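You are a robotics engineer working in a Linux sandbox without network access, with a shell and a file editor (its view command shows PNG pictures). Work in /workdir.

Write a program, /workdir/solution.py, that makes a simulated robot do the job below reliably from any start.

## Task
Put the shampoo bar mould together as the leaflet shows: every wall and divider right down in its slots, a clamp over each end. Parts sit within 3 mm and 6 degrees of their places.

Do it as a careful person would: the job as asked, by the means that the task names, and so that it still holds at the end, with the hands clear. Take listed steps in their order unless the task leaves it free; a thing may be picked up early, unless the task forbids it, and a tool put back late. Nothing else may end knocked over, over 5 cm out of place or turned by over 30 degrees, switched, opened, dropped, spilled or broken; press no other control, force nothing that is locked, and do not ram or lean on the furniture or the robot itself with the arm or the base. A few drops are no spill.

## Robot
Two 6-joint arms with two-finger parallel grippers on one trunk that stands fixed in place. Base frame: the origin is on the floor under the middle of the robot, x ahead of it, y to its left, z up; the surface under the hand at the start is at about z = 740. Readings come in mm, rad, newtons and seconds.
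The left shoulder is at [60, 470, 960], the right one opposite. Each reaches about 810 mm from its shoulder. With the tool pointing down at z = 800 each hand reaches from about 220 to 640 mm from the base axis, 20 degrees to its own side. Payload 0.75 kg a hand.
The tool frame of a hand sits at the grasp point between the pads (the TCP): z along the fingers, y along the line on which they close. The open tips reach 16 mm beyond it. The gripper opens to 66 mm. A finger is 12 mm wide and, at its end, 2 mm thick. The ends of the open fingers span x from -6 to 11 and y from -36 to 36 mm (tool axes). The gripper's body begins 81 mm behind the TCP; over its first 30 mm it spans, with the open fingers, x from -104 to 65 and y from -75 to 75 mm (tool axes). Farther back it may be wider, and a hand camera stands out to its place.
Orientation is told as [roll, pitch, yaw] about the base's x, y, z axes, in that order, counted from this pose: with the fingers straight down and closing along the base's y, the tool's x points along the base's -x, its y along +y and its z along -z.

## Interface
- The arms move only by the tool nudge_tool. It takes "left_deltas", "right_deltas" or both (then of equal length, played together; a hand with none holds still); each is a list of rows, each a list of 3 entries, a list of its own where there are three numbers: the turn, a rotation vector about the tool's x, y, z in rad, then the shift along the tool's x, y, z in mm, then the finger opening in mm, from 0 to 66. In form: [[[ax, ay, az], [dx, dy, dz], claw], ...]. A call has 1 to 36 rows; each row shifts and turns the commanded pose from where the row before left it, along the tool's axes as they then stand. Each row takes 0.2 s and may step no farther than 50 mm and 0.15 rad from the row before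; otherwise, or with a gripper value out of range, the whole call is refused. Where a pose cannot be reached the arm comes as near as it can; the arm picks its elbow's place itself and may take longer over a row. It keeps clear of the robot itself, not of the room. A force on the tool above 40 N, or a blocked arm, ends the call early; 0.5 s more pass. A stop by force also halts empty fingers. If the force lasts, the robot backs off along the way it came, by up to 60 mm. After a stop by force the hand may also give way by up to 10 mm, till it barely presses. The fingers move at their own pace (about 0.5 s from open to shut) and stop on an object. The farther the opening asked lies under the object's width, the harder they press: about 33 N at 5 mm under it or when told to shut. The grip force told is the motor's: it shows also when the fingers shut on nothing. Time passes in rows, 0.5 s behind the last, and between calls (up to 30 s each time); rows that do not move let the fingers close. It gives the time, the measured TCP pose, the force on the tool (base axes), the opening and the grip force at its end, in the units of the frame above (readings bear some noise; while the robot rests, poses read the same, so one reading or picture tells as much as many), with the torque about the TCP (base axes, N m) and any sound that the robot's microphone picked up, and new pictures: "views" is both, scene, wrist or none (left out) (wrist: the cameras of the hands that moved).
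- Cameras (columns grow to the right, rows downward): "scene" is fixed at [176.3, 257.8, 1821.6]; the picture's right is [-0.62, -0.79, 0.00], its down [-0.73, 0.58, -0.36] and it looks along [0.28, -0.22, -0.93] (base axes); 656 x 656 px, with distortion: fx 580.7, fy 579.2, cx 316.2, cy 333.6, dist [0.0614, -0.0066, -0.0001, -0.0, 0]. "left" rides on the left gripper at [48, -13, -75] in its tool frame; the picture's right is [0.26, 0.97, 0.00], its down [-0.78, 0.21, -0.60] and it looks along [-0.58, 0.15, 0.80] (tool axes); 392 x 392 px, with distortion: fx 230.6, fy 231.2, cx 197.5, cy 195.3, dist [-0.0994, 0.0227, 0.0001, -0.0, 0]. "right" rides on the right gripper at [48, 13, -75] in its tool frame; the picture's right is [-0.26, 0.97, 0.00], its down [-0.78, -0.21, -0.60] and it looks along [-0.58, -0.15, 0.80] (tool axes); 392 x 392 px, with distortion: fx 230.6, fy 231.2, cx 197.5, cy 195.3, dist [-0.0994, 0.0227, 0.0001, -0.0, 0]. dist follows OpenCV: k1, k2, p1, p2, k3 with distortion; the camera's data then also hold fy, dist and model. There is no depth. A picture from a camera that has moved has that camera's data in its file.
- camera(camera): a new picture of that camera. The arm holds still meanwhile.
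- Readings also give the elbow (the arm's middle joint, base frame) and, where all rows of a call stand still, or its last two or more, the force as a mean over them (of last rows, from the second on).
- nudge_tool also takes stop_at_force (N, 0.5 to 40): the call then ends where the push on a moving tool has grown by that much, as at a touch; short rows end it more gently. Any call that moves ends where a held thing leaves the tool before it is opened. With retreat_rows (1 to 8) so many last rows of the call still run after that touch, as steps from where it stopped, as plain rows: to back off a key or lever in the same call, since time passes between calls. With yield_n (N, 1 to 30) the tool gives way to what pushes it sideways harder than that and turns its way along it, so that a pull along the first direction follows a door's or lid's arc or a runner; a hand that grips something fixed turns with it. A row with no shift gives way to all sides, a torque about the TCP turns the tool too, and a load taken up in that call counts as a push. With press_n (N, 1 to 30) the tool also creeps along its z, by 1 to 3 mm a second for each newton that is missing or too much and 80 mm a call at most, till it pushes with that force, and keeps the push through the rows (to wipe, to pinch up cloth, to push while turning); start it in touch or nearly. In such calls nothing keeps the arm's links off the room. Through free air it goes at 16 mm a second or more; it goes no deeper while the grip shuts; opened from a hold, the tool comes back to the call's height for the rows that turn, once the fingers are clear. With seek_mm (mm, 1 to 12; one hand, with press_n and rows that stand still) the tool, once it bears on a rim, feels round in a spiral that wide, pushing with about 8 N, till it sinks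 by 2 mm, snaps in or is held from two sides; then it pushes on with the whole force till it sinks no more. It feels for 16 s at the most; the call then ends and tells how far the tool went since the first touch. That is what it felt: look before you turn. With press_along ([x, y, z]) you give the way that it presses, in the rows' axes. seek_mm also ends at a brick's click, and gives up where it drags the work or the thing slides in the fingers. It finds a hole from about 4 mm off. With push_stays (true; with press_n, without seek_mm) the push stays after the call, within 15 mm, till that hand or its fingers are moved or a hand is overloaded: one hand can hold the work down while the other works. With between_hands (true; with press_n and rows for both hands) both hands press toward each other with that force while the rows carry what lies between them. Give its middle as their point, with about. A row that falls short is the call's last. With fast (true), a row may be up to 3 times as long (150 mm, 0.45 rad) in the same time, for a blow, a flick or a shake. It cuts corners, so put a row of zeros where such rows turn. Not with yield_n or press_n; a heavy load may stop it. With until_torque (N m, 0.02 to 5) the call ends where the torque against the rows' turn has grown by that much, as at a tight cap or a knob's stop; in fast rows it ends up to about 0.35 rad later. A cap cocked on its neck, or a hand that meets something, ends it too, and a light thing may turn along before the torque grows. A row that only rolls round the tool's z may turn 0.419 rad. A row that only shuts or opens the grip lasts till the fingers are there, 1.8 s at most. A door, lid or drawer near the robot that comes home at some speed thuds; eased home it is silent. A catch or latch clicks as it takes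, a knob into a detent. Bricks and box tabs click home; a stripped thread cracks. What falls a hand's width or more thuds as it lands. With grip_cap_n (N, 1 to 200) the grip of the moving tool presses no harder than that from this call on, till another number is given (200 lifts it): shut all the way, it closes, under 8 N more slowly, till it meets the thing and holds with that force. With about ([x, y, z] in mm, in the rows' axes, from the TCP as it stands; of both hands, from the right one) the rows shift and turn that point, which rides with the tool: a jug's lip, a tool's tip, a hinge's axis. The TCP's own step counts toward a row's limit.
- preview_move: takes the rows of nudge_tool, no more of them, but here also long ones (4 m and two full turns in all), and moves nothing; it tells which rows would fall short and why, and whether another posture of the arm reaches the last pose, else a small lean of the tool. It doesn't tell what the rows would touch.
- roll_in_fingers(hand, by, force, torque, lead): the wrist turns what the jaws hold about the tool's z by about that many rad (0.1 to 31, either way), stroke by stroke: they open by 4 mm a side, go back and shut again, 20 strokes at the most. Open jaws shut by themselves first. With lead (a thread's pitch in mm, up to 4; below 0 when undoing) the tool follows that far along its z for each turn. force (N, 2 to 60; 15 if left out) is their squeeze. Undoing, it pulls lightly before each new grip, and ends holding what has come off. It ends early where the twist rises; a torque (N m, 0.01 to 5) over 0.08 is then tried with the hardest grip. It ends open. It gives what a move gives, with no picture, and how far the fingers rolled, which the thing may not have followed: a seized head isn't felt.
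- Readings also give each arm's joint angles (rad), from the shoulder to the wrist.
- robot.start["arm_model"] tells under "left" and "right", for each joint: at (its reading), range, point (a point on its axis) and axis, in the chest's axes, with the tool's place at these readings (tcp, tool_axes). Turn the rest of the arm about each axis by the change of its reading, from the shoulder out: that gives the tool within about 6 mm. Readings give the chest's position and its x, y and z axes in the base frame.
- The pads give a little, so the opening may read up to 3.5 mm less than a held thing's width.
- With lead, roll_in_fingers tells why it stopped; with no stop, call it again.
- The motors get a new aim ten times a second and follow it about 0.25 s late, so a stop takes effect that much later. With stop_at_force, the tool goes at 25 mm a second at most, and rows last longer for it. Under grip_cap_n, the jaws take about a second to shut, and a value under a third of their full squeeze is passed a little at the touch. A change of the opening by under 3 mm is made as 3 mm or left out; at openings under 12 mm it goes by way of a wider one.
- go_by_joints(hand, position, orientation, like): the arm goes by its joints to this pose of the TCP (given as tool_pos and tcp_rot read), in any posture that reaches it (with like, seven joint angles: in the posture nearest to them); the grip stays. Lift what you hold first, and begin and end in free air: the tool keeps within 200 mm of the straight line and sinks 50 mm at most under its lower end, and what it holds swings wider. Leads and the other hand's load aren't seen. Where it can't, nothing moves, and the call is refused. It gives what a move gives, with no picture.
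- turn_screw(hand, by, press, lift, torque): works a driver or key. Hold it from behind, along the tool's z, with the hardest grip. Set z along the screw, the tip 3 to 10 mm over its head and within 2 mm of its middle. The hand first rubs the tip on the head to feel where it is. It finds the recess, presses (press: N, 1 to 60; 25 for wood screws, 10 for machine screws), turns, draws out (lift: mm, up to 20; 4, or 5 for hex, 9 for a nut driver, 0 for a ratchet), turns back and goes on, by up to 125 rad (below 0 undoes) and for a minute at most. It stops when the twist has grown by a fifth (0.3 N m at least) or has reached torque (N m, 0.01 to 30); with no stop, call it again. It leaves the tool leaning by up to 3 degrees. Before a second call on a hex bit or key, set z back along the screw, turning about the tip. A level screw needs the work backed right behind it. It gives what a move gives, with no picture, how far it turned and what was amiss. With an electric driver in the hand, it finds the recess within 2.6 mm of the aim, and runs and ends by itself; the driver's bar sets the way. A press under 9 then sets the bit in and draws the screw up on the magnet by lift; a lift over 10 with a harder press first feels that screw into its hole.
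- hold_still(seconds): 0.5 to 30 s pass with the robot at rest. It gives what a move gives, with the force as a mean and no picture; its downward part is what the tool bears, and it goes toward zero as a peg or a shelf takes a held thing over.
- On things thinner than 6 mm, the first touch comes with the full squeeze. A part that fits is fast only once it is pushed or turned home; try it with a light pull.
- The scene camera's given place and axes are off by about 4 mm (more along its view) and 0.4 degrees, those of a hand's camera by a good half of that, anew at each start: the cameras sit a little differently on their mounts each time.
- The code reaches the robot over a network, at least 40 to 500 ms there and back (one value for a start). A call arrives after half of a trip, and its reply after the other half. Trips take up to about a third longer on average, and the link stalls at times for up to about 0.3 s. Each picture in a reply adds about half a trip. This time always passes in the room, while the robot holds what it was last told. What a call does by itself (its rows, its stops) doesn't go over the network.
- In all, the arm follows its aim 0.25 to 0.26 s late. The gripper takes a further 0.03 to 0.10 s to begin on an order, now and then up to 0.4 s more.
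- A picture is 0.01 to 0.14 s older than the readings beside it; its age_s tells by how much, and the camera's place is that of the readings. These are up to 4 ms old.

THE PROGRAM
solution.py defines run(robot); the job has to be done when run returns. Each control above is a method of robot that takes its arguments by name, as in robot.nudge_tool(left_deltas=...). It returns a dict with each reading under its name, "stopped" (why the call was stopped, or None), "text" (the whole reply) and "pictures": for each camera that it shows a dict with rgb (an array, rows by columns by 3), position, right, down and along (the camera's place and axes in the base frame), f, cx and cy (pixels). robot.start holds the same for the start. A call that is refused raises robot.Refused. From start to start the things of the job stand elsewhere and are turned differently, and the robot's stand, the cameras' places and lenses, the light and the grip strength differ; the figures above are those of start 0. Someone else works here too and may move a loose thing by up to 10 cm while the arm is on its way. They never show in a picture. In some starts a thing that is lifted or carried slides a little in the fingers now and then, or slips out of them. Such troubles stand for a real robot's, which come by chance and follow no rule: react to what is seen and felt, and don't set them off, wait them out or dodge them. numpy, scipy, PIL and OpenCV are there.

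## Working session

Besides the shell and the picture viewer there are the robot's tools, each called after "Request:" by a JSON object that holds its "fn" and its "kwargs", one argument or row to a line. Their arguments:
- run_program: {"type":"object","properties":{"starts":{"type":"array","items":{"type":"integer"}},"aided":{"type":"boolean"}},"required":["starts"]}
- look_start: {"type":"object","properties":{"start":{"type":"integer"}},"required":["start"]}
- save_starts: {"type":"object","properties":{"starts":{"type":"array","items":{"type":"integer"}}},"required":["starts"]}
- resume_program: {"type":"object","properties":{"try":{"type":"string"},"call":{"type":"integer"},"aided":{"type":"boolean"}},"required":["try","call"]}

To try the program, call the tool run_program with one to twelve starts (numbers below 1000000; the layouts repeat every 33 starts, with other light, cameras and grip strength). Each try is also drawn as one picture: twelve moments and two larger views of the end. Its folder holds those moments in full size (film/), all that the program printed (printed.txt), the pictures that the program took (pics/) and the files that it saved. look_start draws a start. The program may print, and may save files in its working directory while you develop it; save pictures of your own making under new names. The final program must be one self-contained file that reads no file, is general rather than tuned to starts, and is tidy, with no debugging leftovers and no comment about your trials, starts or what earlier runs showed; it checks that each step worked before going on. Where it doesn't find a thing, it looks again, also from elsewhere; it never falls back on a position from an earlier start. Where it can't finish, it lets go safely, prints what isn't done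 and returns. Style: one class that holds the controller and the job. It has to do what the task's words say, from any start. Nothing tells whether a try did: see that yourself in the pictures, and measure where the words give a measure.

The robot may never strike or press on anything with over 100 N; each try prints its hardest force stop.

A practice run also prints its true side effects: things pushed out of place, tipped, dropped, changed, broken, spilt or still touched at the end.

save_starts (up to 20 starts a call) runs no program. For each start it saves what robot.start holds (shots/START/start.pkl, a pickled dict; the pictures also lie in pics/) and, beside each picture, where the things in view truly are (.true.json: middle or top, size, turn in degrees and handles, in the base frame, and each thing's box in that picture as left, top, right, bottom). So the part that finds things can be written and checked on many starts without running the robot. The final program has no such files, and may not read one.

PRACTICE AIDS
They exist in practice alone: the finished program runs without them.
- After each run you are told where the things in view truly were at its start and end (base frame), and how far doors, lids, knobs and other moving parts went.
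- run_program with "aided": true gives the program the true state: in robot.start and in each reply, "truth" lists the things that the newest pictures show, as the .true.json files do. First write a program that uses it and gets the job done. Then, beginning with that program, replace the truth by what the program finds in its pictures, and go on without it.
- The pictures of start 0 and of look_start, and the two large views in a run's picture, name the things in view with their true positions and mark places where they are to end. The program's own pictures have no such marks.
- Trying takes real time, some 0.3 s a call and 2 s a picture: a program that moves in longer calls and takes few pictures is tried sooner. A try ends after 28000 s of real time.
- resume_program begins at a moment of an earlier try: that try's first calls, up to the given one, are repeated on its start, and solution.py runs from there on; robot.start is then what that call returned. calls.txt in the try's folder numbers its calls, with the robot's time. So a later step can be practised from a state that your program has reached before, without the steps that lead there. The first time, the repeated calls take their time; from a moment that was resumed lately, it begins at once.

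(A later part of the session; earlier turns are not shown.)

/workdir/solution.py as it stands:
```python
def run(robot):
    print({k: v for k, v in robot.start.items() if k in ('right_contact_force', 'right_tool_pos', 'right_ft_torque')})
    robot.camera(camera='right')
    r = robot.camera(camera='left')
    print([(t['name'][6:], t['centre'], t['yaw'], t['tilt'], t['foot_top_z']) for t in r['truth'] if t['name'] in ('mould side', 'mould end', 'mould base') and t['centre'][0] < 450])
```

```bash
cd /workdir && cp sol_036.py solution.py && ls && wc -l src/* && cat build.py
```

```text
an1.py
an2.py
an3.py
an4.py
build.py
core.py
core_old.py
dd.py
dev.py
kin.py
kk.py
kres0.pkl
kres1.pkl
kres_1.1_.04_3.pkl
kres_1.5_.025.pkl
kres_1.5_.04_2.pkl
kres_1.5_.06.pkl
ktrue.pkl
kv.py
lib0.py
modes
mont.py
o0.txt
o1.txt
p1.py
p10.py
p11.py
p12.py
p13.py
p14.py
p15.py
p16.py
p17.py
p18.py
p19.py
p2.py
p20.py
p21.py
p22.py
p23.py
p24.py
p3.py
p4.py
p5.py
p6.py
p7.py
p8.py
p9.py
pics
replay.py
runs
shots
sm.py
sol_024.py
sol_036.py
solution.py
spread.pkl
src
src_024
src_033
src_035
start0
sub.py
t1.py
t10.py
t11.py
t12.py
t13.py
t14.py
t15.py
t16.py
t17.py
t18.py
t19.py
t2.py
t20.py
t21.py
t22.py
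t23.py
t24.py
t25.py
t26.py
t27.py
t28.py
t29.py
t3.py
t30.py
t31.py
t32.py
t33.py
t34.py
t35.py
t36.py
t37.py
t38.py
t4.py
t5.py
t6.py
t7.py
t8.py
t9.py
tab.py
tfind.py
v
vis.py
zz.py
    72 src/a_geom.py
    98 src/b_arm.py
   199 src/c_parts.py
   305 src/d_vis.py
   212 src/e_motion.py
   249 src/f_find.py
   550 src/g_job.py
   154 src/z_dev.py
  1839 total
import sys,glob,os
files=sorted(glob.glob('/workdir/src/[a-y]_*.py'))
s=''.join(open(f).read() for f in files)
dev=open('/workdir/src/z_dev.py').read()
open('/workdir/core.py','w').write(s+dev)
extra=''.join(open('/workdir/modes/%s.py'%a).read() for a in sys.argv[1:] if a!='final')
open('/workdir/solution.py','w').write(s if 'final' in sys.argv else s+dev+extra)
```

```bash
cd /workdir && cat src/g_job.py
```

```text
    # ------------------------------------------------------------ making room

    def room_round(self, thing, T):
        """The free space on the bench round a thing, if it stood at T."""
        others = [b for b in self.things() if b.parent is None and b is not thing]
        outline = np.vstack([apply(inv(T) @ world(b), b.shape.points[::5]) for b in others] + [np.full(3, 1e3)])
        beyond = np.abs(outline[:, :2]) - thing.shape.boxes[:, 1, :2].max(0)
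        return (np.linalg.norm(np.maximum(beyond, 0), axis=1) + np.minimum(beyond.max(1), 0)).min()

    def hand_room(self, T, thing):
        """The free space round a hand's body at T, whose fingers are at a thing."""
        balls, radii = apply(T, HAND_BALLS[2:, :3]), HAND_BALLS[2:, 3]
        points = np.vstack([apply(world(b), b.shape.points[::7]) for b in self.things() if b is not thing])
        outward = np.max([SIDE[hand] * (balls[:, 1] - world(board)[1, 3]) for hand, board in self.boards.items()], 0)
        ground = np.where((balls[:, 0] + radii > CLUTTER_X) & (outward + radii > CLUTTER_Y), CLUTTER_Z, TABLE_Z)
        room = np.minimum(np.linalg.norm(balls[:, None] - points, axis=2).min(1), balls[:, 2] - ground) - radii
        return room.min()

    def fingers_blocked(self, T, thing):
        """Whether something stands in the way of the fingers at T, which are open round a thing."""
        points = np.vstack([apply(world(b), b.shape.points[::3]) for b in self.things() if b is not thing])
        points = points[points[:, 2] > apply(T, (0, 0, FINGER_TIP))[2] + 4]
        return inside(gripper(34).boxes + [[-4], [4]], apply(inv(T), points)).any()

    def arm_cost(self, hand, T):
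        """How awkward it is for an arm to have its tool at T."""
        return strain(self.joints(hand, T)) + 0.2 * max(0, 15 - deck_room(T))

    def work_cost(self, hand, T, thing):
        """How awkward it is for a hand to be at T with its fingers at a thing."""
        return self.arm_cost(hand, T) + 0.3 * max(0, 12 - self.hand_room(T, thing))

    def free_place(self, hand, thing, cost):
        """The pose on the open table near a hand that has room round it for a thing and the least further cost."""
        places = [flat(x, y * SIDE[hand], TABLE_Z, yaw) for x in range(290, 400, 25) for y in range(170, 440, 35)
                  for yaw in np.arange(0, 2 * np.pi, np.pi / 8)]
        places = sorted(((self.room_round(thing, T), T) for T in places), key=lambda p: -p[0])[:len(places) // 2]
        return min(places, key=lambda p: cost(p[1]) + 0.08 * max(0, 40 - p[0]) + 0.003 * abs(p[1][1, 3]))[1]

    def pull(self, hand, thing, grip, width, route):
        """Grips the base or a board, or a part that stands on it, and slides it along a route."""
        arm = self.arms[hand]
        arm.claw = 66.0
        self.travel(hand, self.within_reach(hand, shifted(world(thing) @ grip, (0, 0, 120))))
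        self.confirm(hand, thing)
        self.glide(hand, shifted(world(thing) @ grip, (0, 0, 55)), step=15)
        self.confirm(hand, thing)
        rim = width == RIM_WIDTH
        arm.claw = width + (16 if rim else 24)
        for aside in (0, 3, -3):
            self.settle(hand, shifted(world(thing) @ grip @ frame((0, aside, 0)), (0, 0, 14)), within=0.9)
            self.slide(hand, (0, 0, -14 - 5 * rim))
            if (self.pose(hand) - world(thing) @ grip)[2, 3] < 4.5:
                break
        self.set_claw(hand, 0.0)
        require(self.grips_well(hand, width), f'the {thing.name} is not in the fingers')
        grip, lead = inv(world(thing)) @ self.pose(hand), np.array([0, 0, -3.0 * (thing is self.base), 0, 0, 0])
        # The arm and the grip give, so the hand leads by as much as the thing is seen to trail.
        for k, T in enumerate(route + route[-1:] * 2):
            if k >= len(route) and pose_distance(T, world(thing)) < 22:
                break
            goal, held = T @ grip, inv(self.pose(hand)) @ world(thing)
            self.glide(hand, frame(goal[:3, 3] + lead[:3], rot(lead[3:]) @ goal[:3, :3]), step=6, free=False)
            require(self.grips_well(hand, width, 12), f'the {thing.name} has slipped out of the fingers')
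            thing.local, thing.doubt = on_table(self.pose(hand) @ held), 5.0
            self.confirm(hand, thing)
            miss = np.r_[(goal - world(thing) @ grip)[:2, 3], 0, 0, 0, wrap(yaw_of(T) - yaw_of(world(thing)))]
            lead = np.clip(lead + 0.7 * miss, *np.outer((-1, 1), (35, 35, 3, 0, 0, 0.35 if rim else 0.1)))
        self.glide(hand, blend(self.pose(hand), world(thing) @ grip, 0.7), free=False)
        self.set_claw(hand, width + (7 if rim else 14))
        self.lift(hand, 50)
        arm.claw, thing.doubt = 66.0, 5.0
        self.lift(hand, 70, step=20)
        self.confirm(hand, thing)

    def draw_board_near(self, hand, limit):
        """Pulls a board toward the robot, if a part on it would have to tilt beyond the limit to be reached."""
        board, start = self.boards[hand], world(self.boards[hand])
        parts, toward = self.group(board)[1:], (shoulder(hand) - start[:3, 3]) * [1, 1, 0]
        for way in range(0, 160, 10):
            board.local = goal = shifted(start, way * toward / np.linalg.norm(toward))
            most = EASY_TILT if way else limit
            if all(any(self.tilt_to_take(hand, p, grip) <= most for grip, _ in self.grips(p.kind)[::-1]) for p in parts):
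                break
        board.local = start
        if way:
            grips = [(p.home @ flat(0, 0, 0, flip) @ hold((offset * (p.kind.length / 2 - 12), 0, 20 - p.kind.height / 2), lean), p)
                     for p in parts for flip in (0, np.pi) for offset in (-1, 0, 1) for lean in (0, 0.2, 0.4)]
            grip, part = min(grips, key=lambda g: 0.02 * abs(apply(g[0], (0, 0, FINGER_TIP))[0]) + 0.01 * g[0][1, 3]
                             + max(strain(self.joints(hand, T @ g[0])) for T in (start, goal)))
            self.pull(hand, board, grip, part.kind.thick, [blend(start, goal, k / 3) for k in (1, 2, 3)])
            board.drawn += (world(board) - start)[:3, 3]
            for clamp in self.parts:
                clamp.found = clamp.found and not (clamp.parent is None and clamp.hand == hand)
            self.survey()

    def put_board_back(self, hand):
        """Slides a board that has been drawn near back to its place, by its block."""
        board = self.boards[hand]
        if np.linalg.norm(board.drawn) > 30:
            self.survey()
            start = world(board)
            goal = shifted(start, -board.drawn)
            grip = min((flat(0, BLOCK_AT, 0, flip) @ hold((0, 0, 18), lean) for flip in (0, np.pi) for lean in (0, 0.2)),
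                       key=lambda g: max(strain(self.joints(hand, T @ g)) for T in (start, goal)))
            self.pull(hand, board, grip, BLOCK_WIDTH, [blend(start, goal, k / 3) for k in (1, 2, 3)])
            board.drawn += (world(board) - start)[:3, 3]

    def base_routes(self):
        """Ways of the base to where both arms work well, each with a cost for its length and for lack of room."""
        start = world(self.base)
        goals = [flat(x, y, TABLE_Z, WORK_YAW + yaw) for x in (345, 365, 385) for y in range(-40, 90, 15) for yaw in (-0.05, 0.05)]
        costs = [0.15 * T[0, 3] + 0.15 * abs(T[1, 3]) - min(self.room_round(self.base, T), 35) for T in goals]
        for k, early, aside, part in itertools.product(np.argsort(costs)[:14], (0, 0.3, 0.6), (-30, 0, 30), (0, 0.3, 0.6, 1)):
            x, y = (start[:2, 3] * (1 - early) + goals[k][:2, 3] * early) + (0, aside)
            middle = flat(x, y, TABLE_Z, yaw_of(start) + part * wrap(yaw_of(goals[k]) - yaw_of(start)))
            route = [blend(A, B, n / 4) for A, B in ((start, middle), (middle, goals[k])) for n in range(1, 5)]
            room = min(15, *[self.room_round(self.base, T) for T in route])
            yield costs[k] - room + 0.05 * (pose_distance(start, middle) + pose_distance(middle, goals[k])), route

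    def base_grips(self):
        """The grips that a free hand can take on a side wall in the base, or else on a rim, each with a cost."""
        walls = [(p.local[1, 3], 52, SIDE_WALL.thick) for p in self.group(self.base)[1:] if p.kind is SIDE_WALL]
        for hand, (y, z, width), flip, x, lean in itertools.product(
                HANDS, walls or [(s * RIM_AT, 17, RIM_WIDTH) for s in (-1, 1)], (0, np.pi), (-80, -40, 0, 40, 80), (0.15, 0.3, 0.45, 0.6)):
            grip = flat(x, y, 0, flip) @ hold((0, 0, z), lean)
            cost = self.work_cost(hand, world(self.base) @ grip, self.base)
            if cost < 4 and self.arms[hand].held is None:
                yield NS(cost=cost + abs(lean - 0.2) + 0.3 * (hand == 'right'), hand=hand, grip=grip, width=width)

    def draw_base_near(self):
        """Slides the base toward where both arms work well, by a grip that makes it turn as it should of itself."""
        base, start = self.base, world(self.base)
        off = max(abs(start[0, 3] - 360) - 45, abs(start[1, 3] - 20) - 80, 200 * abs(wrap(yaw_of(start) - WORK_YAW)) - 40)
        # A wall that is pulled at may come out of its groove, so a base that holds parts is moved only if it is far off.
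        if off < (20 if len(self.group(base)) > 1 else 0):
            return
        grips, pairs, options = list(self.base_grips()), [], []
        require(grips, 'the base is out of reach')
        for cost, route in self.base_routes():
            twisting = drag_lever([start] + route, np.array([g.grip[:2, 3] for g in grips]))
            pairs += [(cost + 0.3 * max(0, lever - 25) + 8 * g.cost, g, route) for g, lever in zip(grips, twisting)]
        for cost, g, route in sorted(pairs, key=lambda p: p[0])[:300]:
            strains = list(itertools.takewhile(lambda c: c < 4, (self.work_cost(g.hand, T @ g.grip, base) for T in route)))
            options.append((cost + 8 * max(strains, default=np.inf) - 10 * len(strains), g, route[:len(strains)]))
        _, g, route = min(options, key=lambda o: o[0])
        self.park(OTHER[g.hand])
        self.pull(g.hand, base, g.grip, g.width, route)
        self.check_mould(g.hand)
        self.park(g.hand)

    # ------------------------------------------------------------ taking a part

    @staticmethod
    def grips(kind):
        """The tool's poses on a part, each with a cost."""
        return [(flat(0, 0, 0, flip) @ hold((-offset, 0, kind.height / 2 - kind.grip), lean),
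                 1.2 * abs(lean - 0.3) + 0.008 * abs(offset - 10) + 0.5 * (lean < 0))
                for flip in (0, np.pi) for lean in np.radians(range(-24, 37, 6)) for offset in kind.offsets]

    def tilted(self, hand, part, tilt):
        """A part's pose when it is tilted on its lower edge toward the arm's shoulder."""
        T = upright(part)
        return T @ turned(part.kind.foot, (tilt * np.sign(T[:3, 1] @ (T[:3, 3] - shoulder(hand))), 0, 0))

    def tilt_to_take(self, hand, part, grip):
        """How far a part has to tilt in its holder for the arm to reach this grip on it."""
        for tilt in np.linspace(0, MOST_TILT, 16):
            q = self.joints(hand, self.tilted(hand, part, tilt) @ grip)
            if abs(q[5]) > 2.8:
                break
            if joint_room(q) > 0:
                return tilt
        return np.inf

    def seat_cost(self, hand, kind, grip):
        """How awkward it is to bring a part home with the tool at this pose on the base."""
        cost = max(self.arm_cost(hand, shifted(world(self.base) @ grip, (0, 0, z))) for z in (0, kind.depth + 15))
        pads = np.mgrid[-9:15:2, -1:2:2, -14:18:5].reshape(3, -1).T * [1, kind.thick / 2 + 2.5, 1]
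        return cost + 100 * (cost > 50 or any(inside(p.shape.boxes, apply(inv(p.home) @ grip, pads)).any()
                                              for p in self.parts if self.fitted(p)))

    def plan(self, hand, part, seats):
        """The easiest way to take a part from where it stands to one of these poses on the base."""
        kind, options = part.kind, []
        for grip, cost in self.grips(kind):
            strains = [self.seat_cost(hand, kind, seat @ grip) for seat in seats]
            tilt = self.tilt_to_take(hand, part, grip) if min(strains) < 50 else np.inf
            if tilt < np.inf:
                options.append(NS(cost=cost + min(strains) + 14 * tilt + 200 * max(0, tilt - 0.12), grip=grip, tilt=tilt,
                                  seat=seats[np.argmin(strains)], near_end=np.sign(grip[0, 0]), width=kind.thick,
                                  rest=frame(-kind.foot)))
        return min(options, key=lambda o: o.cost, default=NS(cost=np.inf))

    def hover(self, hand, goal):
        """Goes to where the camera sees the whole of what is to be gripped at the goal."""
        self.arms[hand].claw = 66.0
        self.travel(hand, self.within_reach(hand, shifted(goal, (0, 0, 65) + 35 * goal[:3, 0] * [1, 1, 0])))

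    def grasp(self, hand, part, plan, supposed, opening):
        """Closes the fingers on a part as planned, which brings it into the supposed pose, and lifts it."""
        arm, goal = self.arms[hand], supposed @ plan.grip
        arm.plan, arm.claw, gap = plan, opening, 0 if stands(part) else 16
        self.glide(hand, goal @ frame((0, 0, -32)), step=12)
        self.settle(hand, goal @ frame((0, 0, -gap)), goal[:3, 2], within=1.2, tries=3)
        if gap:
            self.creep(hand, gap * goal[:3, 2])
            self.lift(hand, -5, step=3)
        self.set_claw(hand, 0.0)
        self.check_grip(hand, part, plan.width)
        missed = untwist(inv(goal) @ self.pose(hand)) * [1, 0, 1, 0, 1, 0]
        self.lift(hand, 32 + part.kind.depth * (part.parent is self.base), step=6)
        self.check_grip(hand, part, plan.width)
        part.parent, part.local, arm.held = arm.tool, inv(goal @ twist(missed)) @ supposed, part
        part.home, part.seat = None, plan.seat

    def grips_well(self, hand, width, spare=2.5):
        return max(1.2, width - 4.5) < self.reading[hand + '_width'] < width + spare

    def check_grip(self, hand, part, width):
        if not self.grips_well(hand, width):
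            if part.kind is CLAMP:
                mislay(part)
            raise RuntimeError(f'the {part.name} is not in the fingers')

    def pick(self, hand, part, seats):
        """Takes a part, while the other hand goes to watch the place for it."""
        kind, plan = part.kind, None
        for _ in range(4):
            last, plan = plan, self.plan(hand, part, seats)
            require(plan.cost < np.inf, f'the {part.name} is out of reach')
            taken = self.tilted(hand, part, plan.tilt)
            if last and pose_distance(taken @ plan.grip, self.pose(hand)) < 150:
                break
            self.hover(hand, taken @ plan.grip)
            self.post_watcher(OTHER[hand], part, plan)
            self.confirm(hand, part)
        lean = abs(untwist(inv(taken) @ world(part))[3])
        opening = kind.thick + (14 if part.parent is self.base else 22 + 2 * kind.height * lean)
< truncated lines 240-274 >
...   def inspect(self, hand, clamp):
        """Looks at a loose clamp from above. One that is on its side most likely lies quite flat."""
        T, self.arms[hand].claw = clamp.local, 66.0
        self.travel(hand, self.view_pose(hand, T[:3, 3], 190))
        if lies(clamp):
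            clamp.local = flat(*T[:3, 3], yaw_of(T)) @ frame(r=(np.sign(T[2, 1]) * np.pi / 2, 0, 0))
            if self.look([hand], clamp) > 0.76:
                return
        clamp.local, clamp.doubt = T, 5.0
        self.confirm(hand, clamp)

    def carry(self, hand, part, plan, further=lambda T: 0):
        """Takes a part that lies on the bench to a free place."""
        self.travel(hand, self.within_reach(hand, shifted(world(part) @ plan.grip @ frame((0, 0, -45)), (0, 0, 25))))
        self.confirm(hand, part)
        self.grasp(hand, part, plan, world(part), plan.width + 24)
        self.put_down(hand, further)
        self.inspect(hand, part)

    def put_down(self, hand, further=lambda T: 0):
        """Lowers the held part onto a free place of the table until it bears, and lets it go."""
        arm = self.arms[hand]
        part, rest = arm.held, arm.plan.rest
        goal = self.free_place(hand, part, lambda T: self.work_cost(hand, T @ rest @ inv(part.local), part) + further(T @ rest)) @ rest
        self.travel(hand, shifted(goal @ inv(part.local), (0, 0, 16)))
        self.creep(hand, np.array([0, 0, -26]))
        self.set_claw(hand, arm.plan.width + 24)
        attach(part, None)
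        part.local, part.found, part.doubt, arm.held = shifted(goal, (part.local - goal)[:3, 3] * [1, 1, 0]), True, 5.0, None
        self.glide(hand, shifted(self.pose(hand) @ frame((0, 0, -20)), (0, 0, 25)), free=False)

    # ------------------------------------------------------------ putting a part in

    def watch(self, hand, part, doubt):
        """Looks with both hands at the base and at a held part, which may have slid a long way in the fingers."""
        require(self.grips_well(hand, part.kind.thick), f'the {part.name} has slipped out of the fingers')
        for part.doubt in (doubt, 6.0):
            if self.look([OTHER[hand], hand], part, self.base):
                return
        self.confirm(OTHER[hand], self.base)
        raise RuntimeError(f'the {part.name} is not seen in the fingers')

    def aim(self, part, seat):
        """The seat in the room, shifted and turned as the walls that take the part's ends stand."""
        mouths, moves = apply(seat, part.kind.corners + (0, 0, part.kind.depth - 3)), np.zeros((2, 3))
        for wall in self.group(self.base)[1:]:
            if wall.home is not None and wall.kind.thick > 5:
                near = inside(wall.shape.boxes + [[-7], [7]], apply(inv(wall.home), mouths))
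                moves[near] = (apply(wall.local @ inv(wall.home), mouths) - mouths)[near] @ seat[:3, :3]
        return world(self.base) @ seat @ flat(*moves.mean(0)[:2], 0, (moves[1, 1] - moves[0, 1]) / part.kind.length)

    def misses(self, part, seat):
        """How far a part's two lower corners are from their places, along it, across it and up."""
        return apply(inv(world(self.base) @ seat) @ world(part), part.kind.corners) - part.kind.corners

    def entry(self, part, plan, rise, dither=(0, 0)):
        """The tool's pose with the part's first corner rise mm above the slots, on the slanted way into them."""
        kind, end = part.kind, plan.near_end
        lead = kind.leads[0] - rise * (kind.leads[1] - kind.leads[0]) / STAGGER
        tilt = turned(kind.foot + (end * kind.length / 2, 0, 0), (0, end * STAGGER / kind.length, 0))
        return self.aim(part, plan.seat) @ frame((end * lead + dither[0], dither[1], kind.depth + rise)) @ tilt @ inv(part.local)

    def corners_in(self, hand, part, plan):
        """Looks how many of a held part's lower corners are in their slots."""
        self.watch(hand, part, 1.0)
        misses = self.misses(part, plan.seat)
        return (misses[:, 2] < part.kind.depth - 2.5).sum() * (np.abs(misses[:, :2]).max() < 5)

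    def enter(self, hand, part, plan, dither):
        """Leads a held part's lower corners into their slots one after the other, and tells whether both are in."""
        kind, end = part.kind, plan.near_end
        self.settle(hand, self.entry(part, plan, 10, dither), within=1.2, tries=2)
        self.watch(hand, part, 0.4)
        way = (self.entry(part, plan, -STAGGER) - self.entry(part, plan, 4))[:3, 3]
        self.settle(hand, self.entry(part, plan, 4, dither), way / 10, apply(part.local, kind.corners))
        self.slide(hand, 1.1 * way)
        self.lift(hand, -5, step=3)
        count = self.corners_in(hand, part, plan)
        for lead, sweep in SWEEPS:
            if count == 1:
                level = self.aim(part, plan.seat) @ frame((end * lead * kind.leads[1], 0, kind.depth - 6))
                goals = [level @ turned(kind.corners[int(end > 0)], (0, 0, aside / kind.length)) @ inv(part.local) for aside in sweep]
                self.glide(hand, *goals, step=1.5, free=False)
                self.glide(hand, goals[-1], step=1.5, free=False)
                count = self.corners_in(hand, part, plan)
        return count == 2

    def lower(self, hand, part, plan):
        """Lets a held part down its slots, moving it about where it catches, and tells whether it is still in them."""
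        wiggles, wiggle, height = iter(WIGGLES), (0, 0), self.misses(part, plan.seat)[:, 2].mean()
        # Fingers that reach down past a clamp's bar come to rest on the mould; the clamp drops the rest of the way.
        floor = max(0, 5 - apply(inv(part.local), (0, 0, FINGER_TIP))[2]) * (part.kind is CLAMP)
        while wiggle:
            before, goal = height, max(height - 13, floor - 3)
            self.glide(hand, self.aim(part, plan.seat) @ frame((*wiggle, goal)) @ inv(part.local), step=4, free=False)
            height = min(before, self.misses(part, plan.seat)[:, 2].mean())
            if height < floor + 1.5:
                return True
            if before - height > 0.4 * (before - goal):
                wiggle = (0, 0)
            else:
                wiggle = next(wiggles, None) if height > floor + 0.15 * part.kind.depth else None
        return self.corners_in(hand, part, plan) == 2

    def centre(self, hand, clamp, plan):
        """Sets a clamp, which no slot guides, down anew until it is seen to lie right over the end wall."""
        for _ in range(3):
            self.watch(hand, clamp, 1.0)
            _, across, heights = self.misses(clamp, plan.seat).T
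            if abs(across.mean()) < 1.0 and np.abs(across).max() < 2.2:
                break
            self.lift(hand, 5, step=3)
            over = self.aim(clamp, plan.seat) @ frame((0, 0, 4 + max(0, heights.mean())))
            self.settle(hand, over @ inv(clamp.local), points=apply(clamp.local, CLAMP.corners))
            self.slide(hand, (0, 0, -7))

    def sits_well(self, part, seat):
        misses = self.misses(part, seat)
        (_, across, height), turn = misses.mean(0), np.linalg.norm(untwist(inv(seat) @ part.local)[3:])
        return (np.abs(misses) < (7, 2.7, 2.7)).all() and height < 2 and turn < 0.09 and (part.kind is not CLAMP or abs(across) < 2.1)

    def insert(self, hand, part):
        """Puts the held part into its place, lets go, and checks that it sits right down."""
        arm = self.arms[hand]
        plan = arm.plan
        self.post_watcher(OTHER[hand], part, plan)
        over = self.entry(part, plan, 10)
        self.travel(hand, shifted(over, (0, 0, max(15, TRAVEL_Z - 20 - over[2, 3]))))
        self.watch(hand, part, 2.0)
        for dither in DITHERS:
            if self.enter(hand, part, plan, dither) and self.lower(hand, part, plan):
                break
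            self.lift(hand, max(26, part.kind.depth + 14 - self.misses(part, plan.seat)[:, 2].min()))
        else:
            raise RuntimeError(f'the {part.name} does not go into its slots')
        if part.kind is CLAMP:
            self.centre(hand, part, plan)
        self.set_claw(hand, part.kind.thick + 14)
        attach(part, self.base)
        arm.held = None
        self.lift(hand, 35)
        self.check_seat(hand, part, plan.seat)
        self.check_mould(hand)

    def look_at_seat(self, hand, part, seat):
        """Looks where a part that has been let go has come to rest. It may have dropped into its place on its own."""
        sights = []
        for T in (part.local, seat):
            part.local, part.doubt = T, 3.0
            sights.append((self.look([OTHER[hand], hand], part, self.base), part.local))
            if sights[-1][0] > 0.7 and self.sits_well(part, seat):
                break
        clarity, part.local = max(sights, key=lambda s: s[0])
        if not clarity:
            mislay(part)
        require(clarity, f'the {part.name} is not seen in its place')

    def press(self, hand, part, seat):
        """Presses down a part that has stuck in its slots, with two fingertips, and rubs it toward its higher end to right it."""
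        top = part.shape.points[np.abs(part.shape.points[:, 0]) > 25, 2].max()
        touches = [flat(0, 0, 0, s * np.pi / 2) @ hold((3, 0, top), lean) for lean in (0, 0.15, 0.3, 0.45) for s in (1, -1)]
        costs = [self.seat_cost(hand, part.kind, seat @ touch) + abs(touch[2, 0]) for touch in touches]
        require(min(costs) < 5, f'the {part.name} is stuck out of reach')
        touch, self.arms[hand].claw = touches[np.argmin(costs)], 66.0
        self.post_watcher(OTHER[hand], part, NS(seat=seat, grip=touch))
        self.travel(hand, world(self.base) @ shifted(seat, (0, 0, 35 + self.misses(part, seat)[:, 2].max())) @ touch)
        self.look_at_seat(hand, part, seat)
        _, across, heights = self.misses(part, seat).T
        over = world(self.base) @ seat @ frame((0, across.mean(), heights.max())) @ touch
        rub = world(part)[:3, 0] * np.clip(heights[1] - heights[0], -10, 10) * part.kind.height / part.kind.length
        self.settle(hand, shifted(over, (0, 0, 5)), within=1.2, tries=2)
        self.glide(hand, *[shifted(over, n * rub - (0, 0, z)) for n, z in ((0, 8), (2.5, 16), (1, 26))], step=3, free=False)
        self.lift(hand, 40)

    def check_seat(self, hand, part, seat):
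        """Makes sure that a part sits right down. One that is stuck is pressed home, as pulling it out may lift a wall."""
        self.look_at_seat(hand, part, seat)
        for _ in range(2):
            _, across, height = np.abs(self.misses(part, seat)).max(0)
            if not self.sits_well(part, seat) and across < 4 and 2 < height < part.kind.depth - 2.5:
                self.press(hand, part, seat)
                self.look_at_seat(hand, part, seat)
        require(self.sits_well(part, seat), f'the {part.name} does not sit right down')
        play = np.array([1, 2.7, 0, 0.09, 0, 0.09])
        part.local, part.home = seat @ twist(np.clip(untwist(inv(seat) @ part.local), -play, play)), seat

    def check_mould(self, hand):
        """Checks anew those fitted parts that the last pictures should have shown well and did not."""
        for part in [p for p in self.parts if self.fitted(p) and p.seen > 100 and p.hits < 0.35 * p.seen]:
            seat, part.home = part.home, None
            self.check_seat(hand, part, seat)

    # ------------------------------------------------------------ the job

    def fitted(self, part):
        return part.parent is self.base and part.home is not None

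    def open_steps(self):
        return [step for step in STEPS if not any(p.home is seat for p in self.parts for seat in step[2])]

    def choose(self, hand, kind, seats):
        """The part to fit next: one that is under way, else the one that leaves the easiest work."""
        waiting = [p for p in self.parts if p.kind is kind and p.hand == hand and not self.fitted(p)]
        begun = [p for p in waiting if p.parent is self.base or p is self.arms[hand].held]
        if begun or len(waiting) == 1:
            return (begun or waiting)[0]
        last = [s for _, k, s in STEPS if k is kind][-1]
        costs = [self.plan(hand, p, seats).cost + (self.plan(hand, waiting[p is waiting[0]], last).cost if len(waiting) == 2 else 0)
                 for p in waiting]
        return waiting[np.argmin(costs)]

    def make_room(self):
        self.survey()
        for hand in HANDS:
            self.draw_board_near(hand, FAIR_TILT)

    def fit_next_part(self):
        self.survey()
        hand, kind, seats = self.open_steps()[0]
        arm = self.arms[hand]
        if arm.held is not None and arm.plan.seat is None:
            self.put_down(hand)
        if arm.held is None:
            self.draw_board_near(hand, MOST_TILT)
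        for _ in range(3):
            self.draw_base_near()
        part = self.choose(hand, kind, seats)
        if arm.held is None and kind is CLAMP and not stands(part):
            self.stand_up(hand, part)
        if arm.held is None:
            self.pick(hand, part, seats)
        self.insert(hand, part)

    def draw_back(self, hand):
        """Frees a hand after a setback and raises it, with its part if it still has one."""
        arm = self.arms[hand]
        if arm.held is not None and not self.grips_well(hand, arm.plan.width):
            mislay(arm.held)
            arm.held = None
        if arm.held is None and arm.claw == 0:
            self.set_claw(hand, self.reading[hand + '_width'] + 10)
        self.lift(hand, max(0, TRAVEL_Z - self.pose(hand)[2, 3]))
        if not arm.command_known and self.pose(hand)[2, 3] > TRAVEL_Z - 30:
            self.go_by_joints(hand, self.joints(hand, self.within_reach(hand, self.pose(hand), 0.1)))

    def persist(self, step, *arguments):
        """Tries a step until it has worked, and gives the last setback if it never does."""
        for _ in range(TRIES):
            try:
                return step(*arguments)
            except (RuntimeError, ValueError, self.robot.Refused) as setback:
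                complaint = str(setback)
                for hand in HANDS:
                    self.draw_back(hand)
                self.base.found = False
        return complaint

    def clear_away(self, hand):
        """Puts down what a hand still holds, and leaves the hand clear of the bench."""
        if self.arms[hand].held is not None:
            self.put_down(hand)
        self.park(hand)

    def build(self):
        self.persist(self.make_room)
        for _ in range(2 * len(STEPS)):
            complaint = self.persist(self.fit_next_part)
            if complaint or not self.open_steps():
                break
        if self.open_steps():
            print(f'Not done, as {complaint or "parts keep coming loose"}:', ', '.join(kind.name for _, kind, _ in self.open_steps()))
        for step, hand in itertools.product((self.clear_away, self.put_board_back, self.park), HANDS):
            self.persist(step, hand)


def run(robot):
    MouldBuilder(robot).build()
```

```bash
cd /workdir && cat src/c_parts.py && sed -n 238,278p src/g_job.py
```

```text
# ---------------------------------------------------------------- the things

TABLE_Z = 740.0
# Other things may stand on the bench beyond this x, this far outward from a board's middle, and up to this z.
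CLUTTER_X, CLUTTER_Y, CLUTTER_Z = 400.0, 165.0, 830.0
TABLE, BROWN, TAN, WHITE, BOARD, STEEL, BLACK, ROBOT = range(8)
# Each material's lightness, red against blue, and green against both, as logarithms.
COLOURS = np.array([[0, .03, .04], [-.6, .75, -.04], [-.05, .75, .1], [.15, .03, 0], [-.9, -.08, 0], [0, 0, 0],
                    [-1.5, 0, 0], [-1.5, 0, 0]])
OPPONENT = np.array([[.33, .34, .33], [1, 0, -1], [-.5, 1, -.5]])


def inside(boxes, points):
    return ((points[..., None, :] > boxes[:, 0]) & (points[..., None, :] < boxes[:, 1])).all(-1).any(-1)


def shape(boxes, materials, step=1.5):
    """A union of boxes (x0, x1, y0, y1, z0, z1), with points along its outer edges."""
    boxes, materials = np.array(boxes, float).reshape(-1, 3, 2).transpose(0, 2, 1), np.broadcast_to(materials, len(boxes))
    points, along, lines, eye = [np.zeros((0, 3))], [np.zeros((0, 3))], [], np.eye(3)
    for (lo, hi), a in itertools.product(boxes[materials != ROBOT], range(3)):
        b, c = (a + 1) % 3, (a + 2) % 3
        count = max(1, round((hi[a] - lo[a]) / step))
        for u, v in itertools.product((lo[b], hi[b]), (lo[c], hi[c])):
            X = np.outer(lo[a] + (np.arange(count) + .5) / count * (hi[a] - lo[a]) + 1e-3, eye[a]) + u * eye[b] + v * eye[c]
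            filled = sum(inside(boxes, X + .1 * (s * eye[b] + t * eye[c])).astype(int) for s in (-1, 1) for t in (-1, 1))
            points.append(X[filled % 2 == 1])
            along.append(np.tile(eye[a], (len(points[-1]), 1)))
            lines += [(a, u, v)] * len(points[-1])
    return NS(boxes=boxes, materials=materials, points=np.vstack(points), along=np.vstack(along),
              line=np.unique(np.reshape(lines, (-1, 3)), axis=0, return_inverse=True)[1].ravel(), step=step)


def lands(length, slots, y, z):
    """The boxes between slots (middle, width) across a plate, which are wider at their upper mouth."""
    boxes = []
    for flare, heights in ((0, (z[0], z[1] - 2.5)), (1.8, (z[1] - 2.5, z[1]))):
        xs = [-length / 2] + [middle + s * (width + flare) / 2 for middle, width in slots for s in (-1, 1)] + [length / 2]
        boxes += [(a, b, *y, *heights) for a, b in zip(xs[::2], xs[1::2])]
    return boxes


def part_kind(name, size, boxes, materials, depth, leads, offsets, grip=24):
    """A kind of part: how deep it goes in, how far each end leads as it enters, and where it may be gripped."""
    foot = np.array([0, 0, -size[2] / 2])
    return NS(name=name, length=size[0], thick=size[1], height=size[2], shape=shape(boxes, materials), depth=depth,
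              leads=leads, offsets=offsets, grip=grip, foot=foot, corners=foot + np.outer((-.5, .5), (size[0], 0, 0)))


DIVIDERS_AT, ENDS_AT, SIDES_AT = (-60, -20, 20, 60), 105, 56
THIN_SLOTS = [(x, 4.7) for x in DIVIDERS_AT]
# A part's x runs along it and its z is up; the slots of a wall face its +y.
SIDE_WALL = part_kind('side wall', (240, 12, 62), [(-120, 120, -6, 1, -31, 31)]
                      + lands(240, [(-ENDS_AT, 10.7)] + THIN_SLOTS + [(ENDS_AT, 10.7)], (1, 6), (-31, 31)),
                      TAN, depth=12, leads=(-2.0, 1.2), offsets=(0, 40, -40))
END_WALL = part_kind('end wall', (108, 10, 50), [(-54, 54, -5, 0, -25, 25)] + lands(108, [(0, 4.7)], (0, 5), (-25, 25)),
                     TAN, depth=50, leads=(-1.2, 1.2), offsets=(0, 14, 26, -14, -26))
LONG_DIVIDER = part_kind('long divider', (209, 4, 50), [(-104.5, 104.5, -2, 2, -25, -1)] + lands(209, THIN_SLOTS, (-2, 2), (-1, 25)),
                         WHITE, depth=50, leads=(-1.8, 1.5), offsets=(0, 40, -40))
SHORT_DIVIDER = part_kind('short divider', (109, 4, 62),
                          [(-54.5, 54.5, -2, 2, -5.5, 31), (-54.5, -2.35, -2, 2, -31, -5.5), (2.35, 54.5, -2, 2, -31, -5.5)],
                          WHITE, depth=50, leads=(-1.5, 1.5), offsets=(16, 26, -16, -26))
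CLAMP = part_kind('clamp', (134, 14, 46),
                  [(-66.2, 66.2, -7, 7, 3.9, 6.7), (-66.2, -63.2, -7, 7, -22.8, 3.9), (63.2, 66.2, -7, 7, -22.8, 3.9)]
                  + [(-x, x, -y, y, 6.7, 23) for x, y in ((6.9, 1.4), (5.8, 3.9), (3.9, 5.8), (1.4, 6.9))],
                  [STEEL] * 3 + [BLACK] * 4, depth=27, leads=(1.5, -1.2), offsets=(0,), grip=14.5)
KNOB, BAR = np.array([0, 0, 15.5]), np.array([0, 0, 5.3])
# The ways (roll, pitch) in which a clamp may rest: on its feet, on its side or on its back, level or with one end on something.
CLAMP_RESTS = [(0, 0), (np.pi / 2, 0), (0, 0.25), (np.pi, 0), (np.pi, 0.3), (0, 0.55)] + [(np.pi / 2, s) for s in (0.3, -0.3, 0.6, -0.6)]
# The camera's side and the hand's lean for grips on the knob of a lying clamp: those that can stand it up, and others.
LEANING, UPRIGHT = ((1, 0.87), (-1, 0.65)), tuple(itertools.product((1, -1), (0, 0.3, -0.25)))

BASE = shape([(-135, 135, -78, 78, 0, 12), (-135, 135, -48.8, 48.8, 12, 24)]
             + [(-135, 135, y, y + 14.8, 12, 24) for y in (-78, 63.2)]
             + [(x, x + 14, y, y + 14.4, 12, 24) for x in (-135, 121) for y in (-63.2, 48.8)], BROWN)
# How far from its middle the base's friction acts.
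BASE_RADIUS = 110
# The fingers go down a little outside a rim's middle, which brings the inner one into the middle of the groove.
RIM_AT, RIM_WIDTH, BLOCK_AT, BLOCK_WIDTH = 72.5, 15.6, -100, 22
PARTS_BOARD = shape([(-142.5, 142.5, -132.5, 132.5, 0, 9), (-48, 48, -111, -89, 9, 38)], BOARD)
# The parts in the holders of each hand's board, whose y runs away from the robot.
HOLDERS = {'left': [(SIDE_WALL, 0, -35), (SIDE_WALL, 0, 30), (LONG_DIVIDER, 0, 100)],
           'right': [(END_WALL, x, 100) for x in (-72, 72)] + [(SHORT_DIVIDER, x, y) for y in (-35, 30) for x in (-72, 72)]}
# The leaflet's steps: the hand, the kind of part, and the poses on the base of which it is to take one.
STEPS = ([('left', SIDE_WALL, [flat(0, s * SIDES_AT, 43, np.pi * (s > 0))]) for s in (1, -1)]
         + [('right', END_WALL, [flat(s * ENDS_AT, 0, 49, s * np.pi / 2)]) for s in (1, -1)]
         + [('left', LONG_DIVIDER, [flat(0, 0, 49, yaw) for yaw in (0, np.pi)])]
         + [('right', SHORT_DIVIDER, [flat(x, 0, 55, s * np.pi / 2) for s in (1, -1)]) for x in DIVIDERS_AT[::-1]]
         + [(hand, CLAMP, [flat(-SIDE[hand] * ENDS_AT, 0, 70, s * np.pi / 2) for s in (1, -1)]) for hand in HANDS[::-1]])
# A part enters tilted, with one corner this much lower than the other, since the slots have no lead-in along it.
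STAGGER = 7.0
# Shifts along and across a part for further tries at its slots, and for freeing it where it catches in them.
DITHERS = ((0, 0), (0, 0), (1, 0), (-1, 0), (0, 1), (0, -1))
WIGGLES = ((2.5, 0), (-2.5, 0), (0, 2.5), (0, -2.5), (4.5, 0), (-4.5, 0), (0, 0))
# While its second corner still rests on top, it is pushed further along and that corner is swept across the slot.
SWEEPS = ((1.3, (2.5, -2.5, 0)), (2.3, (-4, 4, 0)))
WORK_YAW, TRIES = -0.9, 9
# How far a part may have to tilt in its holder for an arm to reach it: with ease, as a rule, and at the most.
EASY_TILT, FAIR_TILT, MOST_TILT = 0.1, 0.165, 0.27


def gripper(opening):
    """Roughly what a hand hides."""
    fingers = [(-7, 9, *sorted((s * opening / 2, s * (opening / 2 + thick))), z - 27, z)
               for s in (-1, 1) for thick, z in ((10, 16), (25, -11), (36, -38))]
    return shape(fingers + [(-104, 65, -45, 45, -220, -78), (-30, 30, -70, 70, -110, -65)], ROBOT)


def body(shape_, local, parent=None, **more):
    """Something with a pose on its parent; doubt tells how sure that is, and home is its pose in a holder or in its slots."""
    return NS(**{'shape': shape_, 'local': local, 'parent': parent, 'found': True, 'doubt': 0.7, 'home': None, **more})


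def world(b):
    return b.local if b.parent is None else world(b.parent) @ b.local


def attach(b, parent):
    b.local, b.parent = world(b) if parent is None else inv(world(parent)) @ world(b), parent


def root(b):
    return b if b.parent is None else root(b.parent)


def rides_on(b, carrier):
    return b is not None and (b is carrier or rides_on(b.parent, carrier))


def loose(shape_, **more):
    """A body that stands free on the bench and has yet to be found."""
    return body(shape_, np.eye(4), found=False, doubt=5.0, **more)


def level_freedom(b, shift, turn, sway=0.0):
    """The twists of a body that slides about on the bench, and that may also rise and tilt by a share of that."""
    back = world(b)[:3, :3].T
    return block_diag(shift * back * [1, 1, sway], turn * back * [sway, sway, 1])


def footed_freedom(kind, spreads):
    """The twists of a part that leans about its lower edge."""
    S = np.diag(np.array(spreads, float))
    S[1, 3] = -S[3, 3] * kind.height / 2
    return S


def drag_lever(poses, points):
    """The most torque, for each newton of friction, that it takes at each of these points to slide the base through the poses."""
    steps = np.array([untwist(inv(A) @ B)[[0, 1, 5]] * [1, 1, BASE_RADIUS] for A, B in zip(poses, poses[1:])])
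    ahead, aside, round_ = (steps / (np.linalg.norm(steps, axis=1, keepdims=True) + 1)).T
    return np.abs(BASE_RADIUS * round_ - points[:, :1] * aside + points[:, 1:] * ahead).max(1)


def on_table(T):
    return flat(T[0, 3], T[1, 3], TABLE_Z, yaw_of(T))


def upright(part):
    """A part's pose without the sideways lean that its holder allows."""
    T = world(part)
    return T @ turned(part.kind.foot, (-np.arctan2(T[2, 1], T[2, 2]), 0, 0))


def stands(part):
    return world(part)[2, 2] > 0.9


def lies(part):
    return abs(world(part)[2, 1]) > 0.85


def mislay(part):
    """Takes note that a part has to be sought anew."""
    attach(part, None)
    part.found = False


def clamp_grip(turn, tips, side, lean):
    """The tool's pose on a lying clamp, closing along it and leaning toward its knob, with the camera on either side."""
    return flat(0, 0, 0, turn) @ frame(tips, [(0, -side, 0), (0, 0, 1), (-side, 0, 0)]) @ hold((0, 0, 0), side * lean) @ frame((-3, 0, 0))


def knob_grips(T, leans):
    """Grips with level jaws on the knob of a clamp that has fallen and lies at T."""
    return [NS(grip=clamp_grip(np.arctan2(-T[2, 0], T[2, 1]), (0, 6 * np.sin(lean) - 4, 9.7 + 6 * np.cos(lean)), side, lean),
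               width=CLAMP.thick, seat=None) for side, lean in leans]


def leg_grips():
    """Grips on a clamp's legs by which it can be turned from its back onto its side."""
    return [NS(grip=clamp_grip(turn, (x, 0, -9), side, -0.8), width=3, seat=None)
            for turn in (0, np.pi) for x in (-64.7, 64.7) for side in (1, -1)]


def require(condition, complaint):
    if not condition:
        raise RuntimeError(complaint)
        lean = abs(untwist(inv(taken) @ world(part))[3])
        opening = kind.thick + (14 if part.parent is self.base else 22 + 2 * kind.height * lean)
        self.grasp(hand, part, plan, taken, opening)

    def post_watcher(self, hand, part, plan):
        seat = world(self.base) @ plan.seat
        watch = self.watch_pose(hand, apply(seat, part.kind.foot + (0, 0, part.kind.depth)),
                                [shifted(seat @ plan.grip, (0, 0, z)) for z in (0, 45, 90)])
        if pose_distance(watch, self.pose(hand)) > 25:
            self.arms[hand].claw = 66.0 * (self.arms[hand].held is None)
            self.travel(hand, watch)
            self.confirm(hand, self.base)

    def stand_up(self, hand, clamp):
        """Takes a fallen clamp by its knob with a leaning hand, and stands it on the table.

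        If the hand cannot get at it so, it first lays the clamp where it can.
        """
        def easiest(T, plans):
            costs = [self.work_cost(hand, T @ plan.grip, clamp) + 6 * self.fingers_blocked(T @ plan.grip, clamp) for plan in plans]
            return min(costs), plans[np.argmin(costs)]

        self.inspect(hand, clamp)
        for most in (2, 4, 6):
            T = world(clamp)
            cost, plan = easiest(T, knob_grips(T, LEANING))
            if cost < most:
                plan.rest = frame(-CLAMP.foot)
                self.carry(hand, clamp, plan)
                break
            cost, plan = easiest(T, leg_grips() if T[2, 2] < -0.5 else knob_grips(T, UPRIGHT))
            require(cost < 12, 'the clamp is out of reach')
            plan.rest = frame((0, 0, 7), (-np.sign(plan.grip[1, 2]) * np.pi / 2, 0, 0))
            self.carry(hand, clamp, plan, lambda T: min(10, easiest(T, knob_grips(T, LEANING))[0]))
        require(stands(clamp), 'the clamp does not stand')

    def inspect(self, hand, clamp):
        """Looks at a loose clamp from above. One that is on its side most likely lies quite flat."""
        T, self.arms[hand].claw = clamp.local, 66.0
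        self.travel(hand, self.view_pose(hand, T[:3, 3], 190))
        if lies(clamp):
```

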